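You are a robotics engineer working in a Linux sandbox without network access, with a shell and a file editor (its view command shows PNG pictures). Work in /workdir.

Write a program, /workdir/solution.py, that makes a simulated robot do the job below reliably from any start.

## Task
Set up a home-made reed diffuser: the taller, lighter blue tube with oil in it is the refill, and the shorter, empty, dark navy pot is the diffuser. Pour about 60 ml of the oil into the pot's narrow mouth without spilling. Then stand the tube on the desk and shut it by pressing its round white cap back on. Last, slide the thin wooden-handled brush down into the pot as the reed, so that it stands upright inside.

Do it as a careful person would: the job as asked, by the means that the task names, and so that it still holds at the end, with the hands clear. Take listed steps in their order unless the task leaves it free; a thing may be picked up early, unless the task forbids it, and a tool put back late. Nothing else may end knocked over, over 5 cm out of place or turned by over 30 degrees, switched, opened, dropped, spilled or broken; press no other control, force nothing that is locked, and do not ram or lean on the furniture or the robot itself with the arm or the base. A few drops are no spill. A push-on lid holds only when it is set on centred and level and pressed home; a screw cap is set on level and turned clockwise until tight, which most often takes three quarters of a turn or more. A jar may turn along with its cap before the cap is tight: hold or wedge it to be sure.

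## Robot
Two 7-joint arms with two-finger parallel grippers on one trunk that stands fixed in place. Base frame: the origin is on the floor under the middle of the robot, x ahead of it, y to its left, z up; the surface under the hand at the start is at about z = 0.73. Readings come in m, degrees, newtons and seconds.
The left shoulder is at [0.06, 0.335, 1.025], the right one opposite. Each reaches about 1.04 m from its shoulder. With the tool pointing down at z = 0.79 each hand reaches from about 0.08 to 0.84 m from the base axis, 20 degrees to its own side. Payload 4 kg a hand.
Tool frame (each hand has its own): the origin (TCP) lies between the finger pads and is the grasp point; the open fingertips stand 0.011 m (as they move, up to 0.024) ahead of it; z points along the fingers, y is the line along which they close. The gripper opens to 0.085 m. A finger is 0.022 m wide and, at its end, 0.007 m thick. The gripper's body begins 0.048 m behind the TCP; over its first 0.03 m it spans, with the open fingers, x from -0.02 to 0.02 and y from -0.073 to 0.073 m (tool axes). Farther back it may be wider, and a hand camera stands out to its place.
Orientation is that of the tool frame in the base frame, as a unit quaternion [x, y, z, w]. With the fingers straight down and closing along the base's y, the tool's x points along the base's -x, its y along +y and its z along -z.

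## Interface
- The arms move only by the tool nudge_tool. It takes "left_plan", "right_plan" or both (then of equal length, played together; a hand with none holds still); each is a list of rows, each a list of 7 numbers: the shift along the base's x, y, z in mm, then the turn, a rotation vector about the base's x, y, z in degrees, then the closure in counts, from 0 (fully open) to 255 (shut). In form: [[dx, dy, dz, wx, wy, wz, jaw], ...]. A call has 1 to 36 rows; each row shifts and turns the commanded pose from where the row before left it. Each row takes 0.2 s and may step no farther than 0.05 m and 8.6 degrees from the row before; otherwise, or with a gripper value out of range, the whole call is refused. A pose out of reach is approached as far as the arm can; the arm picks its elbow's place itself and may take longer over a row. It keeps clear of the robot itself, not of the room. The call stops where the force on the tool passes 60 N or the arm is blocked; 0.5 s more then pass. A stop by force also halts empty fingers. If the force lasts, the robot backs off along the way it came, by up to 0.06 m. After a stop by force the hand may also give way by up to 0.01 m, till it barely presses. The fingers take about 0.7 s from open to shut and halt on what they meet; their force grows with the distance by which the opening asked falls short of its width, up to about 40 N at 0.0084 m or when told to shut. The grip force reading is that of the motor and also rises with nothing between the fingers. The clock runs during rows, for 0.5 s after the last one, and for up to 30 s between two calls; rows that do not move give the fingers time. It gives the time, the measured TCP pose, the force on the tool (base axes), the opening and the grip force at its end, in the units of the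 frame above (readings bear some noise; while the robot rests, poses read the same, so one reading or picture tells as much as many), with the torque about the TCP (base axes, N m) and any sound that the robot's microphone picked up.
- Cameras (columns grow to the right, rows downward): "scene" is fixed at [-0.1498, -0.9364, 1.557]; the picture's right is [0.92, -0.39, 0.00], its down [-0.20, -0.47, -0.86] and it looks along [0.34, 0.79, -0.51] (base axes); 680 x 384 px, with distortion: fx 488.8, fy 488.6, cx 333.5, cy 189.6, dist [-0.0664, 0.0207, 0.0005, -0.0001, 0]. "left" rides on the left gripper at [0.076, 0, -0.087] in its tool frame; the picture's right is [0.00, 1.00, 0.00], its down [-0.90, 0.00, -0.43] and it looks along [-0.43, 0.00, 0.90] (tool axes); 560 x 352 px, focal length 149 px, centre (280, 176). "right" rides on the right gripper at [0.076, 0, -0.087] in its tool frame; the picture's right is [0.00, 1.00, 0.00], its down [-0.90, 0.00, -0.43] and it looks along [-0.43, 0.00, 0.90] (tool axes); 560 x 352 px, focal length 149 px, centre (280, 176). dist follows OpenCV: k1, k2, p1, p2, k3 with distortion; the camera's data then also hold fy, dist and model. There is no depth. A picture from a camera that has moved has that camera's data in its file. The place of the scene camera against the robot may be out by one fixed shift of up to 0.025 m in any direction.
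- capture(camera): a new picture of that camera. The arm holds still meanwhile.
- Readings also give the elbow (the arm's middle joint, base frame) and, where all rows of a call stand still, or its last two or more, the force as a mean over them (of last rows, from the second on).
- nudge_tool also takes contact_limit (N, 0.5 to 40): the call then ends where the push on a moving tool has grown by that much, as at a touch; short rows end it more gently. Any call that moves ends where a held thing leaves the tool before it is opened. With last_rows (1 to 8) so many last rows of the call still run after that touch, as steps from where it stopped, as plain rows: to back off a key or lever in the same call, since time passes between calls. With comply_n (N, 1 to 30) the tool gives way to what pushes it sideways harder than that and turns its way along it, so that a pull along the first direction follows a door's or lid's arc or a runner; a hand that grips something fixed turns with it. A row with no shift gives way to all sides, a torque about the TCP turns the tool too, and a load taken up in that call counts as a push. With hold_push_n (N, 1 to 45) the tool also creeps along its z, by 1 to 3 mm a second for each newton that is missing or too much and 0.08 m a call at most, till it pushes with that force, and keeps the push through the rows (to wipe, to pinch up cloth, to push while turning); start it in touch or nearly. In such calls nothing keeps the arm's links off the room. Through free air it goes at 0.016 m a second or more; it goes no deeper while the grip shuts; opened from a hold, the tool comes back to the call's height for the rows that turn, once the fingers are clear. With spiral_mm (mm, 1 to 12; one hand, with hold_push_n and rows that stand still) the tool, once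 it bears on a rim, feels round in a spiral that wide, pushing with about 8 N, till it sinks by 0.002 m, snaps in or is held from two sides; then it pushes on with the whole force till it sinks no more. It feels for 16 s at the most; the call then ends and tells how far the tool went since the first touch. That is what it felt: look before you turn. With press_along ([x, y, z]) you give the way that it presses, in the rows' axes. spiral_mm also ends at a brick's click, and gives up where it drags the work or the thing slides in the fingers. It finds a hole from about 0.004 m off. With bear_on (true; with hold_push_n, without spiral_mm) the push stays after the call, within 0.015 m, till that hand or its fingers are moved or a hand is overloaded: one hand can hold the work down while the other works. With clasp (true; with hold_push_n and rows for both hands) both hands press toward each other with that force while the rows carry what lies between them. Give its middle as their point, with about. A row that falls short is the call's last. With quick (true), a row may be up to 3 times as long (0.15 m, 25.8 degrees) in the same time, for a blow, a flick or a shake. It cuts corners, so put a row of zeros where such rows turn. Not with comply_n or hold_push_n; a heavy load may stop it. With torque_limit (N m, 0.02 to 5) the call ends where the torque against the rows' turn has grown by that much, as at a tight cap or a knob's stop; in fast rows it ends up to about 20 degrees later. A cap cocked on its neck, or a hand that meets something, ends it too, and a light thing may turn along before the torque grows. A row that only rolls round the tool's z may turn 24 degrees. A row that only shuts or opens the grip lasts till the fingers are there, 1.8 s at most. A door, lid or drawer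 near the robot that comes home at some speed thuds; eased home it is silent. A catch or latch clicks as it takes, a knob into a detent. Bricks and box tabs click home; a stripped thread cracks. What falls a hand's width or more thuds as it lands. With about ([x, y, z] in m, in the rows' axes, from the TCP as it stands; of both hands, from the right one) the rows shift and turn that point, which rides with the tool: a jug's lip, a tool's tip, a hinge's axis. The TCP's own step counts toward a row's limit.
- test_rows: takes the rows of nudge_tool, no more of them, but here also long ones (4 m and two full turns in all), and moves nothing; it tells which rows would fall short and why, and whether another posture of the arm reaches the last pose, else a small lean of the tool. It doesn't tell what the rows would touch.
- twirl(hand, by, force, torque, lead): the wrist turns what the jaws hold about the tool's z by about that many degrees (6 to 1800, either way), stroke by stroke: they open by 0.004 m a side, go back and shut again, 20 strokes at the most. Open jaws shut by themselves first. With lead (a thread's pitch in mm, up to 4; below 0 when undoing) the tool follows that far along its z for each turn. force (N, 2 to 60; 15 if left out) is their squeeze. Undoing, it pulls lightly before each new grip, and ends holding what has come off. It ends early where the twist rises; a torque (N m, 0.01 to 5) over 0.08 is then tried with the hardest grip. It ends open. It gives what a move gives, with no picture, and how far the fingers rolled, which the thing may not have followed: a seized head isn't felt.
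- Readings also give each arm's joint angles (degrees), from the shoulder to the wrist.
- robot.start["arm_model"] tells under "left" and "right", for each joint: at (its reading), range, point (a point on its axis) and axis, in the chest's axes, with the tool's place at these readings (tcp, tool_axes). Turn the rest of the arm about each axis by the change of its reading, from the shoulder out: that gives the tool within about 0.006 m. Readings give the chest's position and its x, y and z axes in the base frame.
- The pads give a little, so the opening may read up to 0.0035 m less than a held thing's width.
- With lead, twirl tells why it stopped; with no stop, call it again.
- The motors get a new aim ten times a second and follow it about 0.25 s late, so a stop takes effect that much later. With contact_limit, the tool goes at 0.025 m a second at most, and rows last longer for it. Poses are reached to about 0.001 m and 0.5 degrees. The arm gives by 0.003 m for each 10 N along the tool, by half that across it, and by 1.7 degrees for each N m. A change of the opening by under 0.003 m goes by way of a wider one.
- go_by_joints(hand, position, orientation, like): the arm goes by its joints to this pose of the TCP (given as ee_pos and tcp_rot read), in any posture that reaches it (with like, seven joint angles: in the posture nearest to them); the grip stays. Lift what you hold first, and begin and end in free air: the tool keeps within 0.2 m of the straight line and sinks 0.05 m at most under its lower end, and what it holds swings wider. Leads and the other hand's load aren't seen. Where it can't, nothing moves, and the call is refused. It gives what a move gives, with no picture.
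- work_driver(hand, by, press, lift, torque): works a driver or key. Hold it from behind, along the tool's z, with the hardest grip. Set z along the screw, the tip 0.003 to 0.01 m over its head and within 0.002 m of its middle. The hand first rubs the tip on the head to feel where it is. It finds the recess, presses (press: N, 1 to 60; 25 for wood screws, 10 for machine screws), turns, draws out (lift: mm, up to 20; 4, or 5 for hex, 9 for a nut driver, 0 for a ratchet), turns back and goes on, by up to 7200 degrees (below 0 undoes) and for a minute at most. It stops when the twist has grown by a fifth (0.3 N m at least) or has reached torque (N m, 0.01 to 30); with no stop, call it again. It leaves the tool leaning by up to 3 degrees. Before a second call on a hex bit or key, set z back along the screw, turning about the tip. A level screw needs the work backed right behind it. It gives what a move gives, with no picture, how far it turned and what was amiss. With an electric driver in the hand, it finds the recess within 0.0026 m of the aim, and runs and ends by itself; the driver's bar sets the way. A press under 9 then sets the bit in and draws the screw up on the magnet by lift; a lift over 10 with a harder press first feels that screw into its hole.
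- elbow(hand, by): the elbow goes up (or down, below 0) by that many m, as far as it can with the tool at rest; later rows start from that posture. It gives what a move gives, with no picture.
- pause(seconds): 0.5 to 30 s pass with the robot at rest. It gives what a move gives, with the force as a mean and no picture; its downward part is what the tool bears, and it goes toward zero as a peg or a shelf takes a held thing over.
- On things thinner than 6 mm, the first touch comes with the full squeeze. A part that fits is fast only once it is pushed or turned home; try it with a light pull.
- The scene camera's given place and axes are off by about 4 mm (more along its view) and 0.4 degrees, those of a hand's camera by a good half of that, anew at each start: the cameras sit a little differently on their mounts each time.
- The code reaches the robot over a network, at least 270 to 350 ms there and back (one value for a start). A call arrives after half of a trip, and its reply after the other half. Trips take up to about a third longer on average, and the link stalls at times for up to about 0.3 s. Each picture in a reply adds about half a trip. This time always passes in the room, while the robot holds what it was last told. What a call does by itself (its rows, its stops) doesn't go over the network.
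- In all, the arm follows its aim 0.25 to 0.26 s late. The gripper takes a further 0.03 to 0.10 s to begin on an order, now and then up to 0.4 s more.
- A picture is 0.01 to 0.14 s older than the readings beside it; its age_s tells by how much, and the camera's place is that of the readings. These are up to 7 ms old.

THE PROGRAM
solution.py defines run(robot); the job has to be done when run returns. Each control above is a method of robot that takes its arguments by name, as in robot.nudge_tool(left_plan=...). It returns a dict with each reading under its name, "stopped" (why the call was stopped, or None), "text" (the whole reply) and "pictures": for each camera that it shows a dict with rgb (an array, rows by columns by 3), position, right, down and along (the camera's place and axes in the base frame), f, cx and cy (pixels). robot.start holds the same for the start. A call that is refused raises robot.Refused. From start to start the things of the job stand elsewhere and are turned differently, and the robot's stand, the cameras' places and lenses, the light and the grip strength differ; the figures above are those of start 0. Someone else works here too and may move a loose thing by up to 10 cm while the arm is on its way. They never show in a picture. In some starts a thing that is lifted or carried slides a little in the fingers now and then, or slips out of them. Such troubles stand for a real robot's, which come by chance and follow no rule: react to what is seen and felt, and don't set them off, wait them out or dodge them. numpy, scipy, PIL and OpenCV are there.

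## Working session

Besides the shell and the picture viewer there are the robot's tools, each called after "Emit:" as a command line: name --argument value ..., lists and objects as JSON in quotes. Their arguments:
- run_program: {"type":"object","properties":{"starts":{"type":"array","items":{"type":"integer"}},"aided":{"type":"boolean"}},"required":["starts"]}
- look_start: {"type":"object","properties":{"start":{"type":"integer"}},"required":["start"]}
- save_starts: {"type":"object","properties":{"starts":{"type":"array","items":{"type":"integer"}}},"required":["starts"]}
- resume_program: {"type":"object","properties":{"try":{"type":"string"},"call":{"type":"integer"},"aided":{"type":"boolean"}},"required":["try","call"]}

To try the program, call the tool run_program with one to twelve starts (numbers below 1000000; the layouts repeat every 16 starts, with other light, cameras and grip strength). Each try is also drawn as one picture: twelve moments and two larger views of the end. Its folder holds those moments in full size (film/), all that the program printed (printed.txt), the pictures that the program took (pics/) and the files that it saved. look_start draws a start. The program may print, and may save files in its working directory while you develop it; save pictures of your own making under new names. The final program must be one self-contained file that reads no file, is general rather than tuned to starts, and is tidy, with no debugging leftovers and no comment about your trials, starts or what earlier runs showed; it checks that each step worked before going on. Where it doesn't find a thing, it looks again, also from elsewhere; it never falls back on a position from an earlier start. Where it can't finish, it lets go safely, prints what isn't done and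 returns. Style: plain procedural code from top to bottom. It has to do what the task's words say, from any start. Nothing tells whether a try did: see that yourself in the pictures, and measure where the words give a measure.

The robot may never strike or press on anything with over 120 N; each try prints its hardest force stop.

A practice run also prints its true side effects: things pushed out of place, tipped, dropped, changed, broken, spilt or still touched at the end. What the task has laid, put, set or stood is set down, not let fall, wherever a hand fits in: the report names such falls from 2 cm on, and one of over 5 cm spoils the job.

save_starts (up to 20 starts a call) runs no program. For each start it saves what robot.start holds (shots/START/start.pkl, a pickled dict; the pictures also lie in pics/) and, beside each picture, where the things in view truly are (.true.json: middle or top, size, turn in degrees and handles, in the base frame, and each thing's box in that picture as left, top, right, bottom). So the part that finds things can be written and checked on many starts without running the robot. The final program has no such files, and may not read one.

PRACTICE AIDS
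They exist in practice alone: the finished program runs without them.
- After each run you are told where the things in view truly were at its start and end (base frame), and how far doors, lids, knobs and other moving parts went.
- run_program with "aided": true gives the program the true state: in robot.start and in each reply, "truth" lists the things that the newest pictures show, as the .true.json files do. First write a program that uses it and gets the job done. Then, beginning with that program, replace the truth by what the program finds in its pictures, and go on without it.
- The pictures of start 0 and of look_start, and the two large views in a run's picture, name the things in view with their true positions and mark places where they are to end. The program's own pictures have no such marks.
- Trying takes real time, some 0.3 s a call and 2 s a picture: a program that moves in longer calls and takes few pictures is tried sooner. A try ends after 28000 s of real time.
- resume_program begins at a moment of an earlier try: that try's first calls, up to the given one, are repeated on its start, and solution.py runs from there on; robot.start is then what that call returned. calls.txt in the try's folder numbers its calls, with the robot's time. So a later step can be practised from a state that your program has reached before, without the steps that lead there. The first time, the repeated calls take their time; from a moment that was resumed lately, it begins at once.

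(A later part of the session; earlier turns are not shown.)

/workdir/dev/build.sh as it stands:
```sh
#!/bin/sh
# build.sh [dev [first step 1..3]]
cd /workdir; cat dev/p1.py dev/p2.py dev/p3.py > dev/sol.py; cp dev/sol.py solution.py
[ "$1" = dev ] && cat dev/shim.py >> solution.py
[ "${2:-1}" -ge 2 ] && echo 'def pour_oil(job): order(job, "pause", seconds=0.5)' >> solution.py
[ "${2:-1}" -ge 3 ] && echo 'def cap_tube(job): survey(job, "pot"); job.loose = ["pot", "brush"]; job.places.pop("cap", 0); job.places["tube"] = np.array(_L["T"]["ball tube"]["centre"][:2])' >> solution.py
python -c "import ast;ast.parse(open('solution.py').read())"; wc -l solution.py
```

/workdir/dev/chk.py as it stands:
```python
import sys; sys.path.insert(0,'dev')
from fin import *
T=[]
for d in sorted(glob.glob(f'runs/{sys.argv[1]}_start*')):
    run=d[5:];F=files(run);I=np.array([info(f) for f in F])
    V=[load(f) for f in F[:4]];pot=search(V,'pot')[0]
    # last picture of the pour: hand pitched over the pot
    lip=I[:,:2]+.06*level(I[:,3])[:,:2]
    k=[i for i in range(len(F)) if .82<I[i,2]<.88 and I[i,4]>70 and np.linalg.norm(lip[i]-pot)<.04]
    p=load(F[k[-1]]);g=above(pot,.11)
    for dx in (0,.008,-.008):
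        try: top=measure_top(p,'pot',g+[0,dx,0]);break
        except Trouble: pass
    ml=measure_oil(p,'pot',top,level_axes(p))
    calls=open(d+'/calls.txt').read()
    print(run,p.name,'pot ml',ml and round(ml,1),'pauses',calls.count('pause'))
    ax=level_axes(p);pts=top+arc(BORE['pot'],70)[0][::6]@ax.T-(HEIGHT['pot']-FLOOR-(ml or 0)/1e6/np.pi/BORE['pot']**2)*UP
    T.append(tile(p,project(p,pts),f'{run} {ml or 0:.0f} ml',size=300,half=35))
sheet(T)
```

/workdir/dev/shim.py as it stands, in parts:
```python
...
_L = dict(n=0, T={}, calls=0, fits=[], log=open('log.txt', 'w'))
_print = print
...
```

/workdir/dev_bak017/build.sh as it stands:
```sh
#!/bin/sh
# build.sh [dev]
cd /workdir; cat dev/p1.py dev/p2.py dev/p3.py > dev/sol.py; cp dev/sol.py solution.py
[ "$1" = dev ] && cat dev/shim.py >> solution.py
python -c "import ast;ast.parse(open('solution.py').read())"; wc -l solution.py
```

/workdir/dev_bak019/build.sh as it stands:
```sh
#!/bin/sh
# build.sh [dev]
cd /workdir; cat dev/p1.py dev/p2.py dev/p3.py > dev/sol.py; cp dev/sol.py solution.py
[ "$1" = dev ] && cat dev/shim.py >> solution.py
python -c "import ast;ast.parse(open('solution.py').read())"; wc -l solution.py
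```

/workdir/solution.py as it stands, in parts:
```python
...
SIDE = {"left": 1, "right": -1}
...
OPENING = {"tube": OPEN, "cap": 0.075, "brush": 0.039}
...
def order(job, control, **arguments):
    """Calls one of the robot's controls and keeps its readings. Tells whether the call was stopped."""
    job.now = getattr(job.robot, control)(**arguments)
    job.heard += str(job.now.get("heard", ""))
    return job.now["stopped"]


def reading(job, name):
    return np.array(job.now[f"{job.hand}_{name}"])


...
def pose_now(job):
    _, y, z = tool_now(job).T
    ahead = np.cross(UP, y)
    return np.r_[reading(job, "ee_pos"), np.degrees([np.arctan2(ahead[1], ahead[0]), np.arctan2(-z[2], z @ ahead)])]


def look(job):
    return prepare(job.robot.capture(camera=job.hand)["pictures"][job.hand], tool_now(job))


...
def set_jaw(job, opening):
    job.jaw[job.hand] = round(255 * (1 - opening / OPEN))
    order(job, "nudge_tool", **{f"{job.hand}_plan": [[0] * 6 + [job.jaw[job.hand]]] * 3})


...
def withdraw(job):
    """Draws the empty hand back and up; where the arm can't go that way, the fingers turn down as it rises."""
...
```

View /workdir/dev/ends048.png

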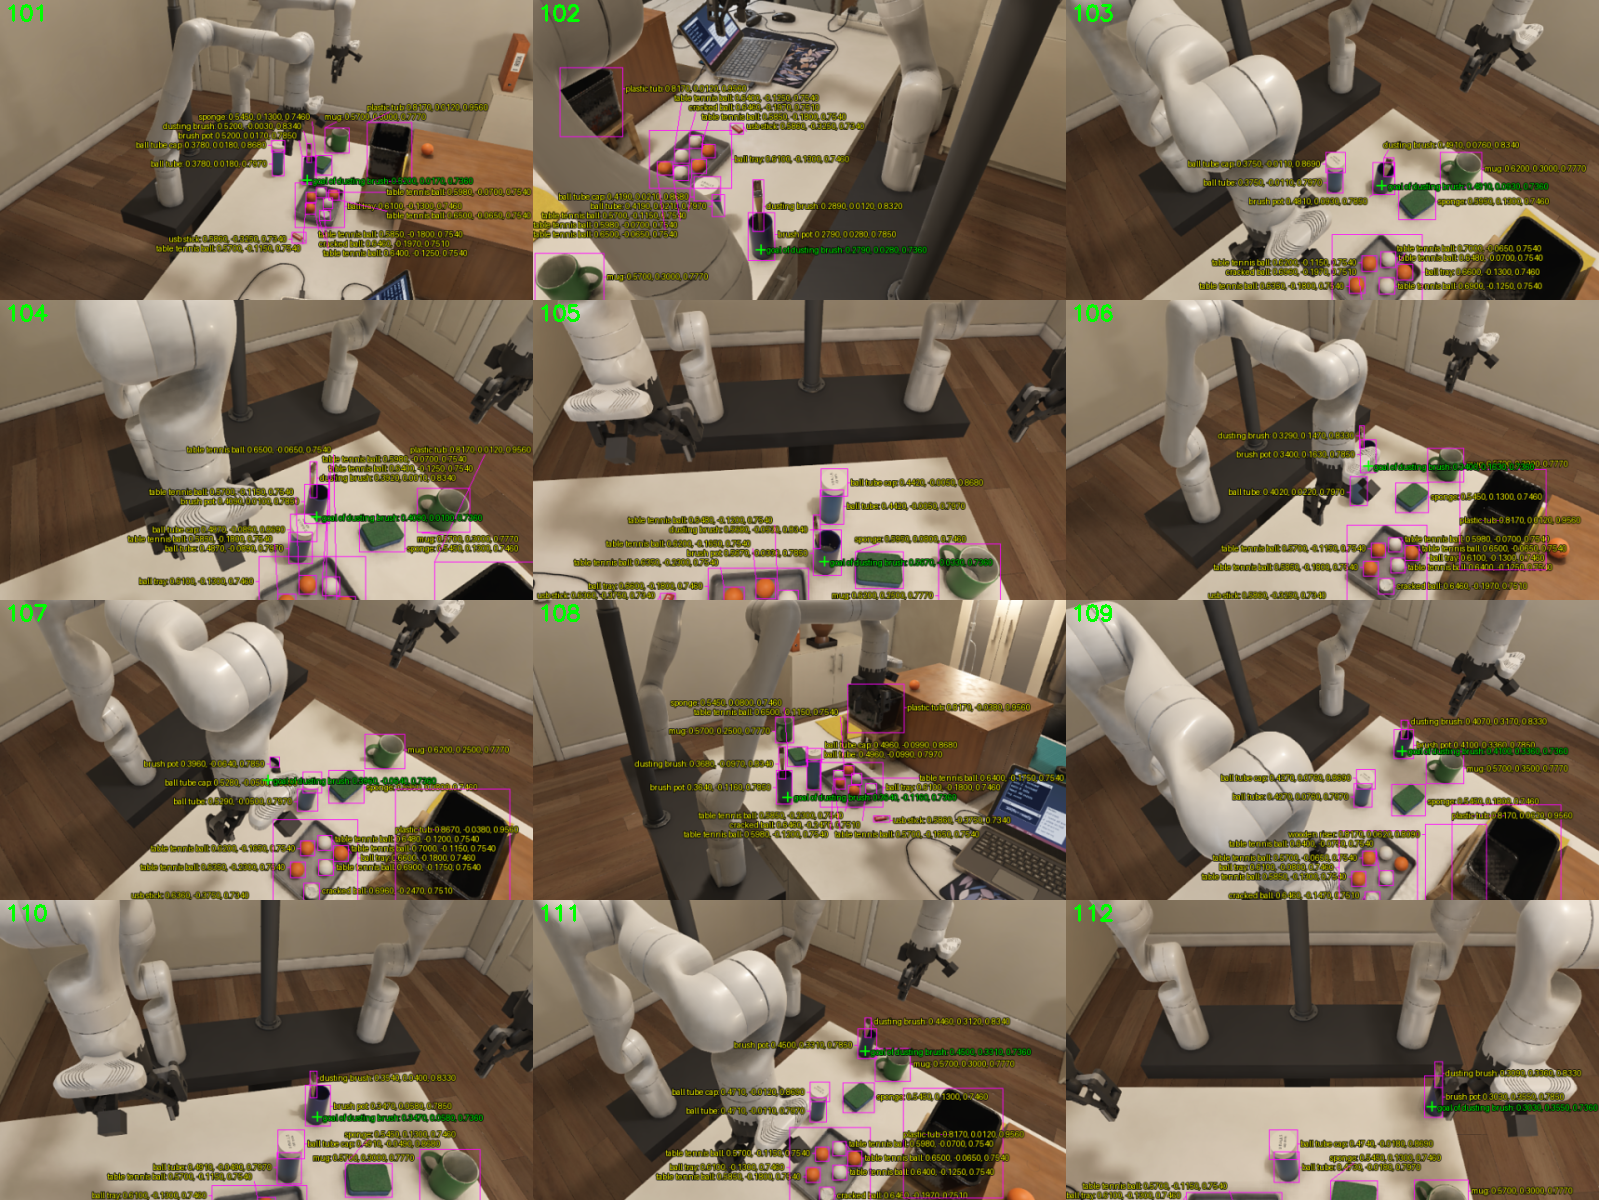

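Emit:
run_program --starts '[113,114,115,116,117,118,119,120,121,122,123,124]'

```text
start 113: the program ran to its end; ended at 397 s after 152 calls; force stops 0; side effects: none; picture: runs/049_start113/film.png
truly, at the start (base frame, m): ball tube middle [0.483, -0.156, 0.797], turned -108.0 degrees; brush pot middle [0.312, 0.259, 0.785], turned 65.0 degrees; dusting brush middle [0.4, -0.272, 0.734], turned -180.0 degrees; brush pot top [0.312, 0.259, 0.736], turned 65.0 degrees; ball tube cap middle [0.35, -0.2, 0.741], turned 180.0 degrees; sponge middle [0.545, 0.08, 0.746]; table tennis ball middle [0.585, -0.23, 0.754], turned 179.0 degrees; table tennis ball middle [0.57, -0.165, 0.754], turned -15.0 degrees; mug middle [0.57, 0.25, 0.777], turned -140.0 degrees; table tennis ball middle [0.598, -0.12, 0.754], turned -112.0 degrees; ball tray middle [0.61, -0.18, 0.746], turned 180.0 degrees; cracked ball middle [0.646, -0.247, 0.751], turned -83.0 degrees; table tennis ball middle [0.64, -0.175, 0.754], turned 82.0 degrees; plastic tub middle [0.817, -0.038, 0.956], turned 180.0 degrees; usb stick middle [0.586, -0.375, 0.734], turned -110.0 degrees
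truly, at the end (base frame, m): ball tube middle [0.5, -0.099, 0.797], turned -109.0 degrees; brush pot middle [0.312, 0.259, 0.785], turned 65.0 degrees; dusting brush middle [0.327, 0.246, 0.834], turned -134.0 degrees; brush pot top [0.312, 0.259, 0.736], turned 65.0 degrees; ball tube cap middle [0.5, -0.099, 0.868], turned -180.0 degrees; mug middle [0.57, 0.25, 0.777], turned -140.0 degrees; table tennis ball middle [0.585, -0.23, 0.754], turned 179.0 degrees; cracked ball middle [0.646, -0.247, 0.751], turned -83.0 degrees; table tennis ball middle [0.57, -0.165, 0.754], turned -15.0 degrees; usb stick middle [0.586, -0.375, 0.734], turned -110.0 degrees; table tennis ball middle [0.64, -0.175, 0.754], turned 82.0 degrees; ball tray middle [0.61, -0.18, 0.746], turned 180.0 degrees; table tennis ball middle [0.598, -0.12, 0.754], turned -112.0 degrees; table tennis ball middle [0.65, -0.115, 0.754], turned 151.0 degrees; sponge middle [0.545, 0.08, 0.746]

start 114: the program ran to its end; ended at 429 s after 172 calls; force stops 0; side effects: none; picture: runs/049_start114/film.png
truly, at the start (base frame, m): ball tube middle [0.437, -0.057, 0.797], turned -86.0 degrees; brush pot middle [0.485, 0.196, 0.785], turned -75.0 degrees; dusting brush middle [0.45, -0.222, 0.734], turned -180.0 degrees; brush pot top [0.485, 0.196, 0.736], turned -75.0 degrees; ball tube cap middle [0.4, -0.15, 0.741], turned 180.0 degrees; sponge middle [0.595, 0.13, 0.746]; table tennis ball middle [0.635, -0.18, 0.754], turned 179.0 degrees; table tennis ball middle [0.62, -0.115, 0.754], turned -15.0 degrees; mug middle [0.62, 0.3, 0.777], turned -140.0 degrees
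truly, at the end (base frame, m): ball tube middle [0.386, -0.003, 0.797], turned -82.0 degrees; brush pot middle [0.485, 0.196, 0.785], turned -75.0 degrees; dusting brush middle [0.49, 0.177, 0.833], turned -164.0 degrees; brush pot top [0.485, 0.196, 0.736], turned -75.0 degrees; mug middle [0.62, 0.3, 0.777], turned -140.0 degrees; table tennis ball middle [0.635, -0.18, 0.754], turned 179.0 degrees; usb stick middle [0.636, -0.325, 0.734], turned -110.0 degrees; cracked ball middle [0.696, -0.197, 0.751], turned -83.0 degrees; sponge middle [0.595, 0.13, 0.746]; table tennis ball middle [0.62, -0.115, 0.754], turned -15.0 degrees; ball tube cap middle [0.386, -0.003, 0.868], turned 179.0 degrees; table tennis ball middle [0.69, -0.125, 0.754], turned 82.0 degrees; ball tray middle [0.66, -0.13, 0.746], turned 180.0 degrees; table tennis ball middle [0.648, -0.07, 0.754], turned -112.0 degrees; table tennis ball middle [0.7, -0.065, 0.754], turned 151.0 degrees
truly, parts that move: top pedestal drawer slides from 0 (shut) to 455 (open) mm: 0 at the start, 0 to 0 on the way, 0 at the end
While pouring the oil and standing the tube on the desk: the tube has slipped in the fingers.

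start 115: the program ran to its end; ended at 367 s after 142 calls; force stops 0; side effects: none; picture: runs/049_start115/film.png
truly, at the start (base frame, m): ball tube middle [0.485, -0.064, 0.797], turned -47.0 degrees; brush pot middle [0.393, 0.196, 0.785], turned 116.0 degrees; dusting brush middle [0.4, -0.222, 0.734], turned -180.0 degrees; brush pot top [0.393, 0.196, 0.736], turned 116.0 degrees; ball tube cap middle [0.35, -0.15, 0.741], turned 180.0 degrees; sponge middle [0.545, 0.13, 0.746]; table tennis ball middle [0.585, -0.18, 0.754], turned 179.0 degrees; table tennis ball middle [0.57, -0.115, 0.754], turned -15.0 degrees; mug middle [0.57, 0.3, 0.777], turned -140.0 degrees; table tennis ball middle [0.598, -0.07, 0.754], turned -112.0 degrees; cracked ball middle [0.646, -0.197, 0.751], turned -83.0 degrees; ball tray middle [0.61, -0.13, 0.746], turned 180.0 degrees; usb stick middle [0.586, -0.325, 0.734], turned -110.0 degrees; table tennis ball middle [0.64, -0.125, 0.754], turned 82.0 degrees; plastic tub middle [0.817, 0.012, 0.956], turned 180.0 degrees; table tennis ball middle [0.65, -0.065, 0.754], turned 151.0 degrees
truly, at the end (base frame, m): ball tube middle [0.467, -0.005, 0.797], turned -47.0 degrees; brush pot middle [0.393, 0.196, 0.785], turned 116.0 degrees; dusting brush middle [0.383, 0.179, 0.833], turned 152.0 degrees; brush pot top [0.393, 0.196, 0.736], turned 116.0 degrees; mug middle [0.57, 0.3, 0.777], turned -140.0 degrees; table tennis ball middle [0.585, -0.18, 0.754], turned 179.0 degrees; usb stick middle [0.586, -0.325, 0.734], turned -110.0 degrees; cracked ball middle [0.646, -0.197, 0.751], turned -83.0 degrees; ball tube cap middle [0.467, -0.005, 0.869], turned 180.0 degrees; sponge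 middle [0.545, 0.13, 0.746]; table tennis ball middle [0.57, -0.115, 0.754], turned -15.0 degrees; table tennis ball middle [0.64, -0.125, 0.754], turned 82.0 degrees; ball tray middle [0.61, -0.13, 0.746], turned 180.0 degrees; table tennis ball middle [0.598, -0.07, 0.754], turned -112.0 degrees; table tennis ball middle [0.65, -0.065, 0.754], turned 151.0 degrees

start 116: the program ran to its end; ended at 835 s after 323 calls; force stops 0; side effects: none; picture: runs/049_start116/film.png
truly, at the start (base frame, m): ball tube middle [0.454, -0.153, 0.797], turned 92.0 degrees; brush pot middle [0.322, 0.301, 0.785], turned 2.0 degrees; dusting brush middle [0.4, -0.272, 0.734], turned -180.0 degrees; brush pot top [0.322, 0.301, 0.736], turned 2.0 degrees; sponge middle [0.545, 0.08, 0.746]; mug middle [0.57, 0.25, 0.777], turned -140.0 degrees; ball tube cap middle [0.35, -0.2, 0.741], turned 180.0 degrees; plastic tub middle [0.817, -0.038, 0.956], turned 180.0 degrees; table tennis ball middle [0.598, -0.12, 0.754], turned -112.0 degrees
truly, at the end (base frame, m): ball tube middle [0.465, -0.06, 0.797], turned 97.0 degrees; brush pot middle [0.322, 0.301, 0.785], turned 2.0 degrees; dusting brush middle [0.335, 0.286, 0.834], turned -135.0 degrees; brush pot top [0.322, 0.301, 0.736], turned 2.0 degrees; mug middle [0.57, 0.25, 0.777], turned -140.0 degrees; ball tube cap middle [0.465, -0.06, 0.868], turned 180.0 degrees; table tennis ball middle [0.585, -0.23, 0.754], turned 179.0 degrees; cracked ball middle [0.646, -0.247, 0.751], turned -83.0 degrees; table tennis ball middle [0.57, -0.165, 0.754], turned -15.0 degrees; usb stick middle [0.586, -0.375, 0.734], turned -110.0 degrees; table tennis ball middle [0.64, -0.175, 0.754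], turned 82.0 degrees; ball tray middle [0.61, -0.18, 0.746], turned 180.0 degrees; table tennis ball middle [0.598, -0.12, 0.754], turned -112.0 degrees; table tennis ball middle [0.65, -0.115, 0.754], turned 151.0 degrees; plastic tub middle [0.817, -0.038, 0.956], turned 180.0 degrees; sponge middle [0.545, 0.08, 0.746]
While pouring the oil and standing the tube on the desk: the tube has slipped in the fingers.
While pouring the oil and standing the tube on the desk: the pot is not where it was.
While pouring the oil and standing the tube on the desk: the tube has slipped in the fingers.
While pouring the oil and standing the tube on the desk: the tube has slipped in the fingers.
While pouring the oil and standing the tube on the desk: the pot is not where it was.

start 117: the program ran to its end; ended at 363 s after 140 calls; force stops 0; side effects: none; picture: runs/049_start117/film.png
truly, at the start (base frame, m): ball tube middle [0.417, -0.045, 0.797], turned -155.0 degrees; brush pot middle [0.52, 0.017, 0.785], turned 85.0 degrees; dusting brush middle [0.4, -0.222, 0.734], turned -180.0 degrees; brush pot top [0.52, 0.017, 0.736], turned 85.0 degrees; sponge middle [0.545, 0.13, 0.746]; mug middle [0.57, 0.3, 0.777], turned -140.0 degrees; plastic tub middle [0.817, 0.012, 0.956], turned 180.0 degrees; table tennis ball middle [0.598, -0.07, 0.754], turned -112.0 degrees; ball tube cap middle [0.35, -0.15, 0.741], turned 180.0 degrees; table tennis ball middle [0.57, -0.115, 0.754], turned -15.0 degrees; table tennis ball middle [0.65, -0.065, 0.754], turned 151.0 degrees
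truly, at the end (base frame, m): ball tube middle [0.386, 0.015, 0.797], turned -154.0 degrees; brush pot middle [0.52, 0.017, 0.785], turned 85.0 degrees; dusting brush middle [0.522, -0.002, 0.833], turned 179.0 degrees; brush pot top [0.52, 0.017, 0.736], turned 85.0 degrees; mug middle [0.57, 0.3, 0.777], turned -140.0 degrees; table tennis ball middle [0.585, -0.18, 0.754], turned 179.0 degrees; usb stick middle [0.586, -0.325, 0.734], turned -110.0 degrees; cracked ball middle [0.646, -0.197, 0.751], turned -83.0 degrees; sponge middle [0.545, 0.13, 0.746]; table tennis ball middle [0.57, -0.115, 0.754], turned -15.0 degrees; ball tube cap middle [0.386, 0.015, 0.868], turned 180.0 degrees; table tennis ball middle [0.64, -0.125, 0.754], turned 82.0 degrees; ball tray middle [0.61, -0.13, 0.746], turned 180.0 degrees; table tennis ball middle [0.598, -0.07, 0.754], turned -112.0 degrees; plastic tub middle [0.817, 0.012, 0.956], turned 180.0 degrees; table tennis ball middle [0.65, -0.065, 0.754], turned 151.0 degrees

start 118: the program ran to its end; ended at 520 s after 213 calls; force stops 0; side effects: none; picture: runs/049_start118/film.png
truly, at the start (base frame, m): ball tube middle [0.376, -0.015, 0.797], turned 63.0 degrees; brush pot middle [0.279, 0.028, 0.785], turned 151.0 degrees; dusting brush middle [0.4, -0.222, 0.734], turned -180.0 degrees; brush pot top [0.279, 0.028, 0.736], turned 151.0 degrees; ball tube cap middle [0.35, -0.15, 0.741], turned 180.0 degrees; table tennis ball middle [0.585, -0.18, 0.754], turned 179.0 degrees; table tennis ball middle [0.57, -0.115, 0.754], turned -15.0 degrees; usb stick middle [0.586, -0.325, 0.734], turned -110.0 degrees
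truly, at the end (base frame, m): ball tube middle [0.421, 0.013, 0.797], turned 67.0 degrees; brush pot middle [0.279, 0.028, 0.785], turned 151.0 degrees; dusting brush middle [0.291, 0.012, 0.834], turned -148.0 degrees; brush pot top [0.279, 0.028, 0.736], turned 151.0 degrees; mug middle [0.57, 0.3, 0.777], turned -140.0 degrees; table tennis ball middle [0.585, -0.18, 0.754], turned 179.0 degrees; usb stick middle [0.586, -0.325, 0.734], turned -110.0 degrees; cracked ball middle [0.646, -0.197, 0.751], turned -83.0 degrees; ball tube cap middle [0.421, 0.013, 0.868], turned 180.0 degrees; sponge middle [0.545, 0.13, 0.746]; table tennis ball middle [0.57, -0.115, 0.754], turned -15.0 degrees; table tennis ball middle [0.64, -0.125, 0.754], turned 82.0 degrees; ball tray middle [0.61, -0.13, 0.746], turned 180.0 degrees; table tennis ball middle [0.598, -0.07, 0.754], turned -112.0 degrees; plastic tub middle [0.817, 0.012, 0.956], turned 180.0 degrees; table tennis ball middle [0.65, -0.065, 0.754], turned 151.0 degrees
While pouring the oil and standing the tube on the desk: the tube has slipped in the fingers.
While bringing the brush to the pot: a move was stopped in row 7 (right hand): the held thing left the tool; the commanded pose is now the measured one.
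While standing the brush in the pot: the brush does not stand in the pot.

start 119: the program ran to its end; ended at 431 s after 174 calls; force stops 0; side effects: none; picture: runs/049_start119/film.png
truly, at the start (base frame, m): ball tube middle [0.447, -0.066, 0.797], turned -112.0 degrees; brush pot middle [0.481, 0.093, 0.785], turned -67.0 degrees; dusting brush middle [0.45, -0.222, 0.734], turned -180.0 degrees; brush pot top [0.481, 0.093, 0.736], turned -67.0 degrees; sponge middle [0.595, 0.13, 0.746]; ball tube cap middle [0.4, -0.15, 0.741], turned 180.0 degrees
truly, at the end (base frame, m): ball tube middle [0.375, -0.021, 0.797], turned -113.0 degrees; brush pot middle [0.481, 0.093, 0.785], turned -67.0 degrees; dusting brush middle [0.487, 0.079, 0.828], turned -166.0 degrees; brush pot top [0.481, 0.093, 0.736], turned -67.0 degrees; mug middle [0.62, 0.3, 0.777], turned -140.0 degrees; table tennis ball middle [0.635, -0.18, 0.754], turned 179.0 degrees; usb stick middle [0.636, -0.325, 0.734], turned -110.0 degrees; cracked ball middle [0.696, -0.197, 0.751], turned -83.0 degrees; ball tube cap middle [0.375, -0.021, 0.869], turned -180.0 degrees; sponge middle [0.595, 0.13, 0.746]; table tennis ball middle [0.62, -0.115, 0.754], turned -15.0 degrees; table tennis ball middle [0.69, -0.125, 0.754], turned 82.0 degrees; ball tray middle [0.66, -0.13, 0.746], turned 180.0 degrees; table tennis ball middle [0.648, -0.07, 0.754], turned -112.0 degrees; table tennis ball middle [0.7, -0.065, 0.754], turned 151.0 degrees
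While bringing the brush to the pot: a move was stopped in row 9 (right hand): the held thing left the tool; the commanded pose is now the measured one.
While standing the brush in the pot: the brush does not stand in the pot.

start 120: the program ran to its end; ended at 345 s after 136 calls; force stops 0; side effects: none; picture: runs/049_start120/film.png
truly, at the start (base frame, m): ball tube middle [0.457, -0.074, 0.797], turned 124.0 degrees; brush pot middle [0.409, 0.01, 0.785], turned 139.0 degrees; dusting brush middle [0.4, -0.222, 0.734], turned -180.0 degrees; brush pot top [0.409, 0.01, 0.736], turned 139.0 degrees; sponge middle [0.545, 0.13, 0.746]; plastic tub middle [0.817, 0.012, 0.956], turned 180.0 degrees; mug middle [0.57, 0.3, 0.777], turned -140.0 degrees; usb stick middle [0.586, -0.325, 0.734], turned -110.0 degrees; table tennis ball middle [0.598, -0.07, 0.754], turned -112.0 degrees; ball tube cap middle [0.35, -0.15, 0.741], turned 180.0 degrees; table tennis ball middle [0.585, -0.18, 0.754], turned 179.0 degrees; table tennis ball middle [0.57, -0.115, 0.754], turned -15.0 degrees; table tennis ball middle [0.65, -0.065, 0.754], turned 151.0 degrees
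truly, at the end (base frame, m): ball tube middle [0.49, -0.089, 0.797], turned 126.0 degrees; brush pot middle [0.409, 0.01, 0.785], turned 139.0 degrees; dusting brush middle [0.392, -0.001, 0.834], turned 119.0 degrees; brush pot top [0.409, 0.01, 0.736], turned 139.0 degrees; ball tube cap middle [0.49, -0.089, 0.869], turned -180.0 degrees; mug middle [0.57, 0.3, 0.777], turned -140.0 degrees; table tennis ball middle [0.585, -0.18, 0.754], turned 179.0 degrees; usb stick middle [0.586, -0.325, 0.734], turned -110.0 degrees; cracked ball middle [0.646, -0.197, 0.751], turned -83.0 degrees; sponge middle [0.545, 0.13, 0.746]; table tennis ball middle [0.57, -0.115, 0.754], turned -15.0 degrees; table tennis ball middle [0.64, -0.125, 0.754], turned 82.0 degrees; ball tray middle [0.61, -0.13, 0.746], turned 180.0 degrees; table tennis ball middle [0.598, -0.07, 0.754], turned -112.0 degrees; table tennis ball middle [0.65, -0.065, 0.754], turned 151.0 degrees

start 121: the program ran to its end; ended at 340 s after 138 calls; force stops 0; side effects: none; picture: runs/049_start121/film.png
truly, at the start (base frame, m): ball tube middle [0.456, -0.059, 0.797], turned -24.0 degrees; brush pot middle [0.567, -0.033, 0.785], turned -17.0 degrees; dusting brush middle [0.45, -0.272, 0.734], turned -180.0 degrees; brush pot top [0.567, -0.033, 0.736], turned -17.0 degrees; sponge middle [0.595, 0.08, 0.746]; mug middle [0.62, 0.25, 0.777], turned -140.0 degrees; ball tube cap middle [0.4, -0.2, 0.741], turned 180.0 degrees; table tennis ball middle [0.648, -0.12, 0.754], turned -112.0 degrees; table tennis ball middle [0.62, -0.165, 0.754], turned -15.0 degrees
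truly, at the end (base frame, m): ball tube middle [0.444, -0.009, 0.797], turned -22.0 degrees; brush pot middle [0.567, -0.033, 0.785], turned -17.0 degrees; dusting brush middle [0.566, -0.053, 0.834], turned 178.0 degrees; brush pot top [0.567, -0.033, 0.736], turned -17.0 degrees; mug middle [0.62, 0.25, 0.777], turned -140.0 degrees; table tennis ball middle [0.635, -0.23, 0.754], turned 179.0 degrees; table tennis ball middle [0.62, -0.165, 0.754], turned -15.0 degrees; ball tube cap middle [0.445, -0.009, 0.869], turned -180.0 degrees; usb stick middle [0.636, -0.375, 0.734], turned -110.0 degrees; cracked ball middle [0.696, -0.247, 0.751], turned -83.0 degrees; table tennis ball middle [0.69, -0.175, 0.754], turned 82.0 degrees; ball tray middle [0.66, -0.18, 0.746], turned 180.0 degrees; table tennis ball middle [0.648, -0.12, 0.754], turned -112.0 degrees; sponge middle [0.595, 0.08, 0.746]; table tennis ball middle [0.7, -0.115, 0.754], turned 151.0 degrees; plastic tub middle [0.867, -0.038, 0.956], turned 180.0 degrees

start 122: the program ran to its end; ended at 376 s after 138 calls; force stops 0; side effects: none; picture: runs/049_start122/film.png
truly, at the start (base frame, m): ball tube middle [0.398, -0.071, 0.797], turned 34.0 degrees; brush pot middle [0.34, 0.163, 0.785], turned 102.0 degrees; dusting brush middle [0.4, -0.222, 0.734], turned -180.0 degrees; brush pot top [0.34, 0.163, 0.736], turned 102.0 degrees; sponge middle [0.545, 0.13, 0.746]; mug middle [0.57, 0.3, 0.777], turned -140.0 degrees; ball tube cap middle [0.35, -0.15, 0.741], turned 180.0 degrees; table tennis ball middle [0.585, -0.18, 0.754], turned 179.0 degrees; table tennis ball middle [0.57, -0.115, 0.754], turned -15.0 degrees; plastic tub middle [0.817, 0.012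, 0.956], turned 180.0 degrees
truly, at the end (base frame, m): ball tube middle [0.408, 0.016, 0.797], turned 35.0 degrees; brush pot middle [0.34, 0.163, 0.785], turned 102.0 degrees; dusting brush middle [0.325, 0.163, 0.828], turned 89.0 degrees; brush pot top [0.34, 0.163, 0.736], turned 102.0 degrees; mug middle [0.57, 0.3, 0.777], turned -140.0 degrees; table tennis ball middle [0.585, -0.18, 0.754], turned 179.0 degrees; usb stick middle [0.586, -0.325, 0.734], turned -110.0 degrees; cracked ball middle [0.646, -0.197, 0.751], turned -83.0 degrees; ball tube cap middle [0.408, 0.016, 0.868], turned -180.0 degrees; sponge middle [0.545, 0.13, 0.746]; table tennis ball middle [0.57, -0.115, 0.754], turned -15.0 degrees; table tennis ball middle [0.64, -0.125, 0.754], turned 82.0 degrees; ball tray middle [0.61, -0.13, 0.746], turned 180.0 degrees; table tennis ball middle [0.598, -0.07, 0.754], turned -112.0 degrees; plastic tub middle [0.817, 0.012, 0.956], turned 180.0 degrees; table tennis ball middle [0.65, -0.065, 0.754], turned 151.0 degrees

start 123: the program ran to its end; ended at 348 s after 140 calls; force stops 0; side effects: none; picture: runs/049_start123/film.png
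truly, at the start (base frame, m): ball tube middle [0.505, -0.055, 0.797], turned -123.0 degrees; brush pot middle [0.396, -0.064, 0.785], turned 132.0 degrees; dusting brush middle [0.45, -0.272, 0.734], turned -180.0 degrees; brush pot top [0.396, -0.064, 0.736], turned 132.0 degrees; ball tube cap middle [0.4, -0.2, 0.741], turned 180.0 degrees; sponge middle [0.595, 0.08, 0.746]; mug middle [0.62, 0.25, 0.777], turned -140.0 degrees; table tennis ball middle [0.62, -0.165, 0.754], turned -15.0 degrees; table tennis ball middle [0.635, -0.23, 0.754], turned 179.0 degrees
truly, at the end (base frame, m): ball tube middle [0.527, -0.051, 0.797], turned -127.0 degrees; brush pot middle [0.396, -0.064, 0.785], turned 132.0 degrees; dusting brush middle [0.402, -0.083, 0.833], turned -164.0 degrees; brush pot top [0.396, -0.064, 0.736], turned 132.0 degrees; ball tube cap middle [0.527, -0.051, 0.868], turned -180.0 degrees; mug middle [0.62, 0.25, 0.777], turned -140.0 degrees; table tennis ball middle [0.635, -0.23, 0.754], turned 179.0 degrees; table tennis ball middle [0.62, -0.165, 0.754], turned -15.0 degrees; usb stick middle [0.636, -0.375, 0.734], turned -110.0 degrees; cracked ball middle [0.696, -0.247, 0.751], turned -83.0 degrees; table tennis ball middle [0.69, -0.175, 0.754], turned 82.0 degrees; ball tray middle [0.66, -0.18, 0.746], turned 180.0 degrees; table tennis ball middle [0.648, -0.12, 0.754], turned -112.0 degrees; sponge middle [0.595, 0.08, 0.746]; table tennis ball middle [0.7, -0.115, 0.754], turned 151.0 degrees; plastic tub middle [0.867, -0.038, 0.956], turned 180.0 degrees

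start 124: the program ran to its end; ended at 793 s after 303 calls; force stops 0; side effects: none; picture: runs/049_start124/film.png
truly, at the start (base frame, m): ball tube middle [0.495, -0.145, 0.797], turned -85.0 degrees; brush pot middle [0.364, -0.116, 0.785], turned -39.0 degrees; dusting brush middle [0.4, -0.272, 0.734], turned -180.0 degrees; brush pot top [0.364, -0.116, 0.736], turned -39.0 degrees; plastic tub middle [0.817, -0.038, 0.956], turned 180.0 degrees; table tennis ball middle [0.598, -0.12, 0.754], turned -112.0 degrees; sponge middle [0.545, 0.08, 0.746]; ball tube cap middle [0.35, -0.2, 0.741], turned 180.0 degrees; table tennis ball middle [0.65, -0.115, 0.754], turned 151.0 degrees; table tennis ball middle [0.57, -0.165, 0.754], turned -15.0 degrees; wooden riser middle [0.817, -0.038, 0.809], turned 180.0 degrees; table tennis ball middle [0.585, -0.23, 0.754], turned 179.0 degrees; usb stick middle [0.586, -0.375, 0.734], turned -110.0 degrees; table tennis ball middle [0.64, -0.175, 0.754], turned 82.0 degrees; ball tray middle [0.61, -0.18, 0.746], turned 180.0 degrees; cracked ball middle [0.646, -0.247, 0.751], turned -83.0 degrees
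truly, at the end (base frame, m): ball tube middle [0.494, -0.081, 0.797], turned -83.0 degrees; brush pot middle [0.364, -0.116, 0.785], turned -39.0 degrees; dusting brush middle [0.369, -0.098, 0.833], turned -15.0 degrees; brush pot top [0.364, -0.116, 0.736], turned -39.0 degrees; ball tube cap middle [0.494, -0.081, 0.868], turned -180.0 degrees; mug middle [0.57, 0.25, 0.777], turned -140.0 degrees; table tennis ball middle [0.585, -0.23, 0.754], turned 179.0 degrees; cracked ball middle [0.646, -0.247, 0.751], turned -83.0 degrees; table tennis ball middle [0.57, -0.165, 0.754], turned -15.0 degrees; usb stick middle [0.586, -0.375, 0.734], turned -110.0 degrees; table tennis ball middle [0.64, -0.175, 0.754], turned 82.0 degrees; ball tray middle [0.61, -0.18, 0.746], turned 180.0 degrees; table tennis ball middle [0.598, -0.12, 0.754], turned -112.0 degrees; table tennis ball middle [0.65, -0.115, 0.754], turned 151.0 degrees; plastic tub middle [0.817, -0.038, 0.956], turned 180.0 degrees; sponge middle [0.545, 0.08, 0.746]
While pouring the oil and standing the tube on the desk: the tube has slipped in the fingers.
While pouring the oil and standing the tube on the desk: the tube has slipped in the fingers.
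While bringing the brush to the pot: the brush is not where it was.
While standing the brush in the pot: the brush does not stand in the pot.
While bringing the brush to the pot: the brush droops in the fingers.
While standing the brush in the pot: the brush does not stand in the pot.
```

```bash
cd /workdir; python dev/chk.py 049; cat /tmp/a.py; cat dev/t42.py; cat dev/fin.py
```

```text
049_start113 064_left pot ml 61.1 pauses 2
049_start114 096_left pot ml 56.7 pauses 2
049_start115 059_left pot ml 56.7 pauses 2
049_start116 261_right pot ml 60.2 pauses 2
049_start117 055_left pot ml 61.7 pauses 2
049_start118 053_right pot ml 57.1 pauses 2
049_start119 055_left pot ml 59.8 pauses 2
049_start120 053_right pot ml 62.8 pauses 2
049_start121 053_left pot ml 62.4 pauses 2
049_start122 056_right pot ml 68.4 pauses 2
049_start123 055_left pot ml 61.5 pauses 2
049_start124 130_left pot ml 63.1 pauses 2
import sys; sys.path.insert(0,'dev')
from fin import *
np.set_printoptions(precision=0,suppress=True)
F=files(sys.argv[1])
for f in F[int(sys.argv[2]):int(sys.argv[3])]:
    i=info(f)
    if abs(i[2]-1.1)>.003: print(f.split('/')[-1], i*[1000,1000,1000,1,1])
import sys; sys.path.insert(0,'dev')
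from fin import *
T=[]
for n in sys.argv[2:]:
    p=load(glob.glob(f'runs/{sys.argv[1]}/pics/{n}_*.png')[0]);T.append(tile(p,np.array([[280.,190]]),n,half=150))
sheet(T)
import sys,glob,json; sys.path.insert(0,'dev')
from ov import *
CAM=np.array([[0,1,0],[-.9026,0,-.4305],[-.4305,0,.9026]])
def load(f):
    d=json.load(open(f[:-3]+'json'));d['rgb']=cv2.imread(f)[...,::-1]
    tool=np.array([d['right'],d['down'],d['along']]).T@CAM
    p=prepare(d,tool);p.raw=d['rgb'];p.tcp=p.eye-tool@[.076,0,-.087];p.name=f.split('/')[-1][:-4];return p
def info(f):
    d=json.load(open(f[:-3]+'json'));tool=np.array([d['right'],d['down'],d['along']]).T@CAM
    _,y,z=tool.T;a=np.cross(UP,y)
    return np.r_[np.array(d['position'])-tool@[.076,0,-.087],np.degrees([np.arctan2(a[1],a[0]),np.arctan2(-z[2],z@a)])]
def files(run): return [f for f in sorted(glob.glob(f'runs/{run}/pics/*.png')) if '/000_' not in f]
```

View /workdir/dev/v.png

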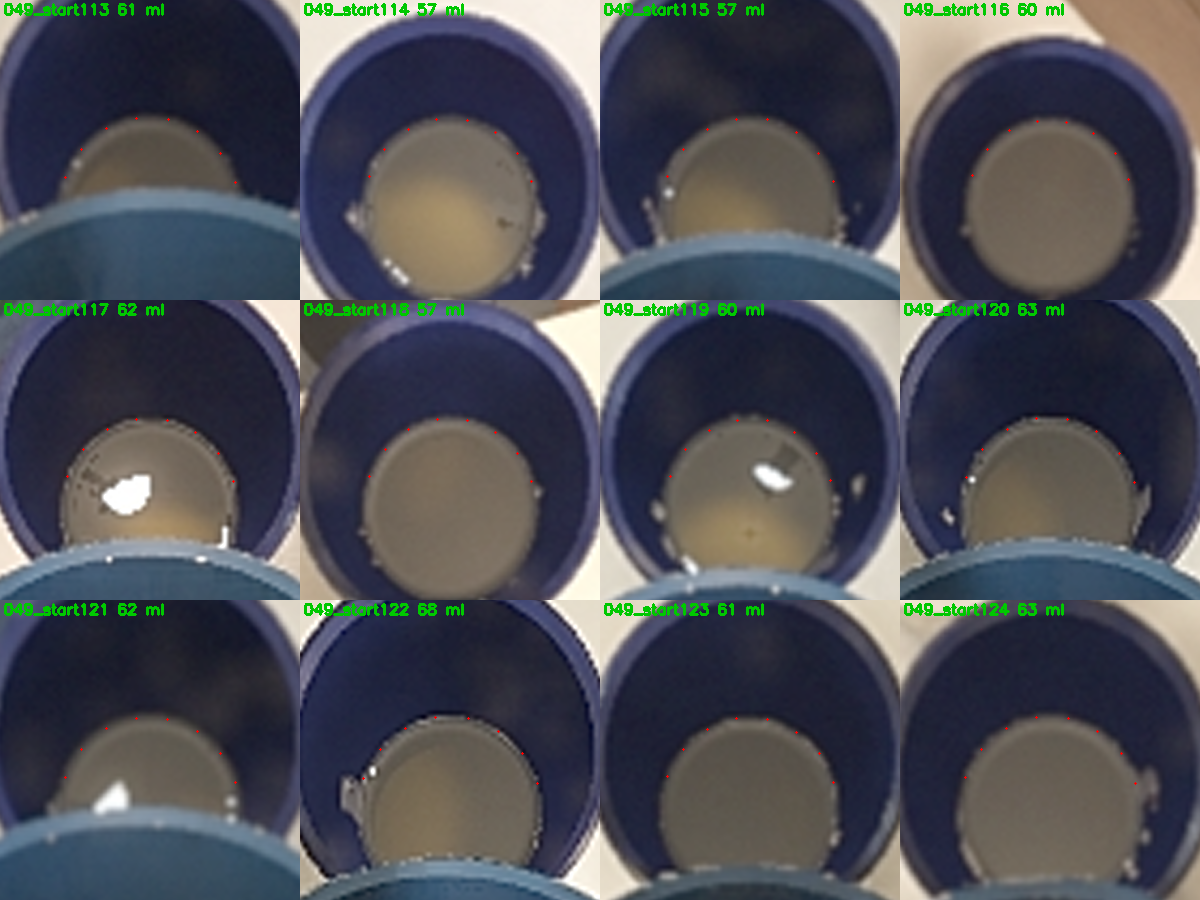

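View /workdir/runs/049_start122/film.png

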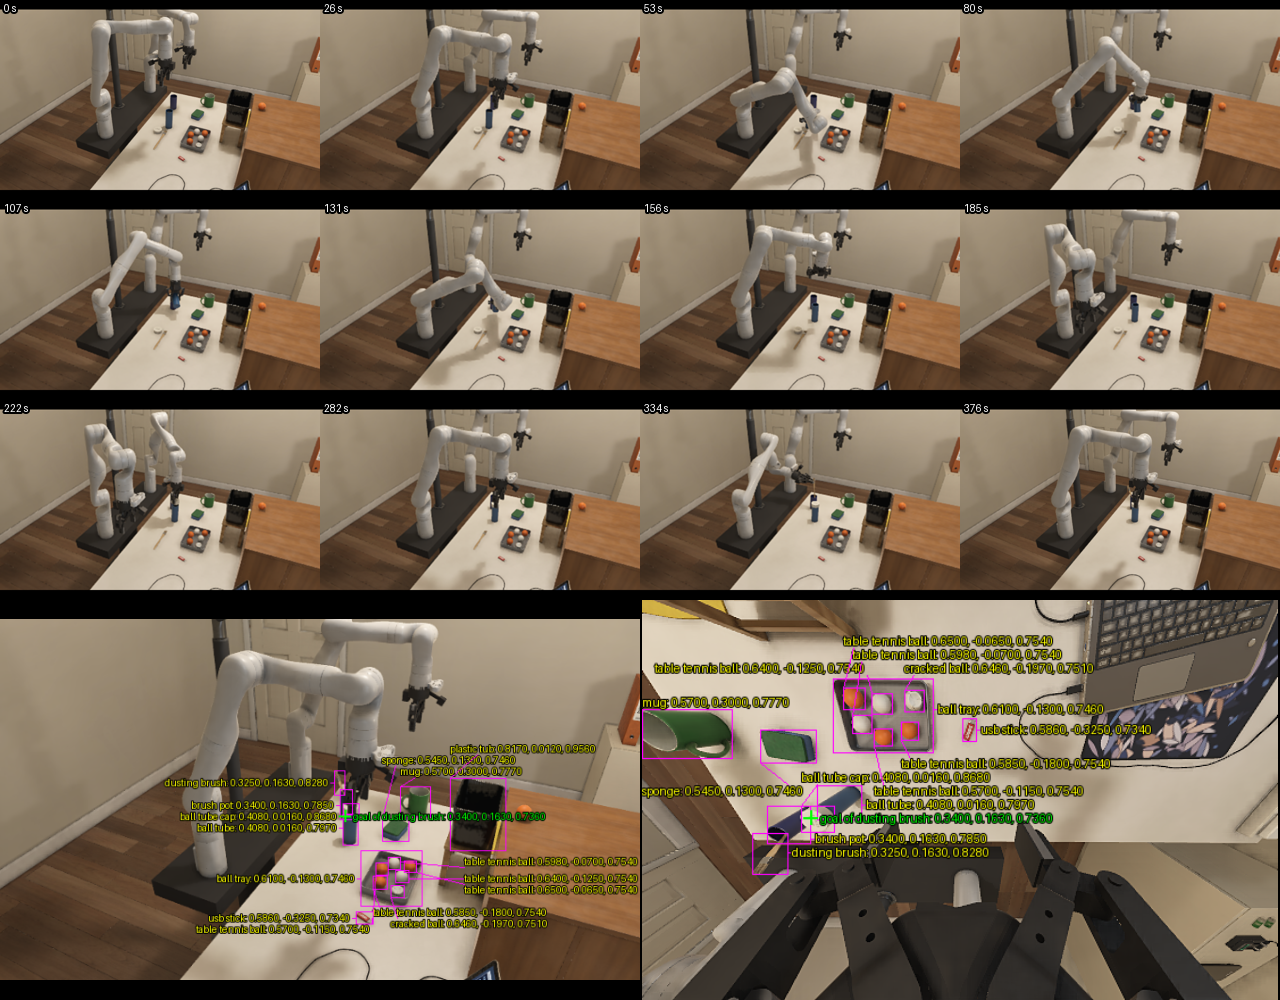

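```bash
cd /workdir; python /tmp/a.py 049_start122 -22 1000; echo; python /tmp/a.py 049_start119 -22 1000;  echo; python /tmp/a.py 048_start106 -22 1000; tail -32 runs/049_start122/calls.txt | tr '\n' ';'
```

```text
092_left.png [ 357. -149.  924.  180.   90.]
097_left.png [ 350. -150.  785.  180.   90.]
100_left.png [492.  17. 924. 180.  90.]
103_left.png [407.  16. 906. 180.  90.]
134_right.png [ 406. -149.  924.   89.  100.]
137_right.png [ 399. -143.  810.   89.  100.]
143_right.png [ 399. -151.  785.   89.  100.]
147_right.png [273. 164. 973.   0. 100.]
149_right.png [ 314.  165. 1065.    0.    9.]
151_right.png [ 314.  166. 1022.    0.   10.]
156_right.png [301. 166. 904.  -0.   7.]

131_right.png [478. -79. 924.  86. 100.]
133_right.png [484. -80. 811.  87. 100.]
140_right.png [483. -93. 786.  87. 100.]
172_right.png [480. -55. 926.  87.  95.]
174_right.png [482. -60. 810.  87.  95.]
181_right.png [482. -67. 787.  87.  95.]
184_right.png [504.  16. 965. 105.  95.]
186_right.png [ 488.   70. 1065.  105.    5.]
188_right.png [ 487.   70. 1015.  105.    5.]
193_right.png [492.  58. 891. 105.   2.]

092_left.png [ 352. -147.  925.  180.   90.]
097_left.png [ 349. -149.  784.  180.   90.]
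100_left.png [479.  25. 924. 180.  90.]
103_left.png [399.  24. 904. 180.  90.]
134_left.png [ 401. -143.  924.   89.  105.]
137_left.png [ 404. -140.  809.   89.  105.]
143_left.png [ 401. -154.  786.   89.  105.]
147_left.png [304. 102. 979.  60. 105.]
149_left.png [ 328.  143. 1064.   60.   15.]
151_left.png [ 326.  141. 1017.   60.   15.]
156_left.png [320. 130. 900.  60.  12.]
107 299.6 s capture;108 302.8 s nudge_tool;109 306.4 s nudge_tool;110 307.8 s nudge_tool;111 309.7 s nudge_tool;112 311.6 s nudge_tool;113 312.1 s capture;114 314.9 s nudge_tool;115 319.6 s nudge_tool;116 320.1 s capture;117 325.7 s nudge_tool;118 326.1 s capture;119 329.3 s nudge_tool;120 329.7 s capture;121 333.6 s nudge_tool;122 337.8 s nudge_tool;123 340.7 s nudge_tool;124 341.1 s capture;125 343.2 s nudge_tool;126 345.5 s nudge_tool;127 348.9 s nudge_tool;128 350.9 s nudge_tool;129 355.7 s go_by_joints;130 356.1 s capture;131 360.6 s go_by_joints;132 361.0 s capture;133 363.7 s go_by_joints;134 364.1 s capture;135 366.9 s go_by_joints;136 367.2 s capture;137 374.6 s nudge_tool;138 376.1 s nudge_tool;
```

```bash
cd /workdir; tail -22 runs/049_start119/calls.txt | tr '\n' ';'; dev/build.sh dev; cat >> solution.py <<'EOF'
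def _run(robot):
    hand = min(SIDE, key=lambda h: robot.start[h + "_ee_pos"][2])
    job = SimpleNamespace(robot=robot, now=robot.start, arms=None, hand=hand, heard="",
                          jaw={"left": 0, "right": 0}, loose=["tube", "pot", "cap", "brush"], places={},
                          views=[], clutter=None, load=None, spot=None, oil=None, keep=None, poured=0, stations=[])
    _L['job'] = job
    def show(tag):
        look(job); _print(tag, pose_now(job) * [1000, 1000, 1000, 1, 1], 'w', reading(job, 'grip_width') * 1000, 'F', reading(job, 'wrist_force'), {k: v for k, v in _L['T'].get('dusting brush', {}).items() if k != 'box'}, _L['T'].get('brush pot', {}).get('centre'))
    show('held')
    set_jaw(job, OPENING['brush']); show('open')
    order(job, 'pause', seconds=3); show('later')
    withdraw(job); show('away')
EOF
```

```text
153 378.4 s nudge_tool;154 378.7 s capture;155 382.2 s nudge_tool;156 382.6 s capture;157 386.5 s nudge_tool;158 390.6 s nudge_tool;159 393.9 s nudge_tool;160 394.4 s capture;161 396.7 s nudge_tool;162 398.9 s nudge_tool;163 402.6 s nudge_tool;164 404.4 s nudge_tool;165 411.4 s go_by_joints;166 411.8 s capture;167 416.3 s go_by_joints;168 416.7 s capture;169 419.3 s go_by_joints;170 419.7 s capture;171 422.3 s go_by_joints;172 422.6 s capture;173 429.6 s nudge_tool;174 431.0 s nudge_tool;1355 solution.py
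```

Emit:
resume_program --try "049_start122" --call 124 --aided true

```text
start 122: the program ran to its end; ended at 357 s after 9 calls; force stops 0; side effects: none; picture: runs/050_start122/film.png
truly, at the start (base frame, m): ball tube middle [0.398, -0.071, 0.797], turned 34.0 degrees; brush pot middle [0.34, 0.163, 0.785], turned 102.0 degrees; dusting brush middle [0.4, -0.222, 0.734], turned -180.0 degrees; brush pot top [0.34, 0.163, 0.736], turned 102.0 degrees; sponge middle [0.545, 0.13, 0.746]; mug middle [0.57, 0.3, 0.777], turned -140.0 degrees; ball tube cap middle [0.35, -0.15, 0.741], turned 180.0 degrees; table tennis ball middle [0.585, -0.18, 0.754], turned 179.0 degrees; table tennis ball middle [0.57, -0.115, 0.754], turned -15.0 degrees; plastic tub middle [0.817, 0.012, 0.956], turned 180.0 degrees
truly, at the end (base frame, m): ball tube middle [0.408, 0.016, 0.797], turned 35.0 degrees; brush pot middle [0.34, 0.163, 0.785], turned 102.0 degrees; dusting brush middle [0.325, 0.164, 0.828], turned 96.0 degrees; brush pot top [0.34, 0.163, 0.736], turned 102.0 degrees; ball tube cap middle [0.408, 0.016, 0.868], turned -180.0 degrees
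held [301.1 165.1 904.7  -0.    7. ] w 17.9 F [ 0.1  0.4 -0.2] {'name': 'dusting brush', 'centre': [0.332, 0.165, 0.833], 'size': [0.018, 0.008, 0.196], 'yaw': 90.0, 'tilt': 7, 'foot_top_z': [0.736, 0.931]} [0.34, 0.163, 0.785]
open [301.1 165.1 904.7  -0.    7. ] w 39.5 F [0.2 0.7 0.1] {'name': 'dusting brush', 'centre': [0.325, 0.164, 0.828], 'size': [0.018, 0.008, 0.196], 'yaw': 96.0, 'tilt': 21, 'foot_top_z': [0.735, 0.921]} [0.34, 0.163, 0.785]
later [301.1 165.1 904.7  -0.    7. ] w 39.5 F [ 0.7 -0.1  0.9] {'name': 'dusting brush', 'centre': [0.325, 0.164, 0.828], 'size': [0.018, 0.008, 0.196], 'yaw': 96.0, 'tilt': 21, 'foot_top_z': [0.735, 0.921]} [0.34, 0.163, 0.785]
away [ 246.6  164.7 1099.6   -0.    59.7] w 85.5 F [ 0.7 -0.1 -1.6] {'name': 'dusting brush', 'centre': [0.325, 0.164, 0.828], 'size': [0.018, 0.008, 0.196], 'yaw': 96.0, 'tilt': 21, 'foot_top_z': [0.735, 0.921]} [0.34, 0.163, 0.785]
```

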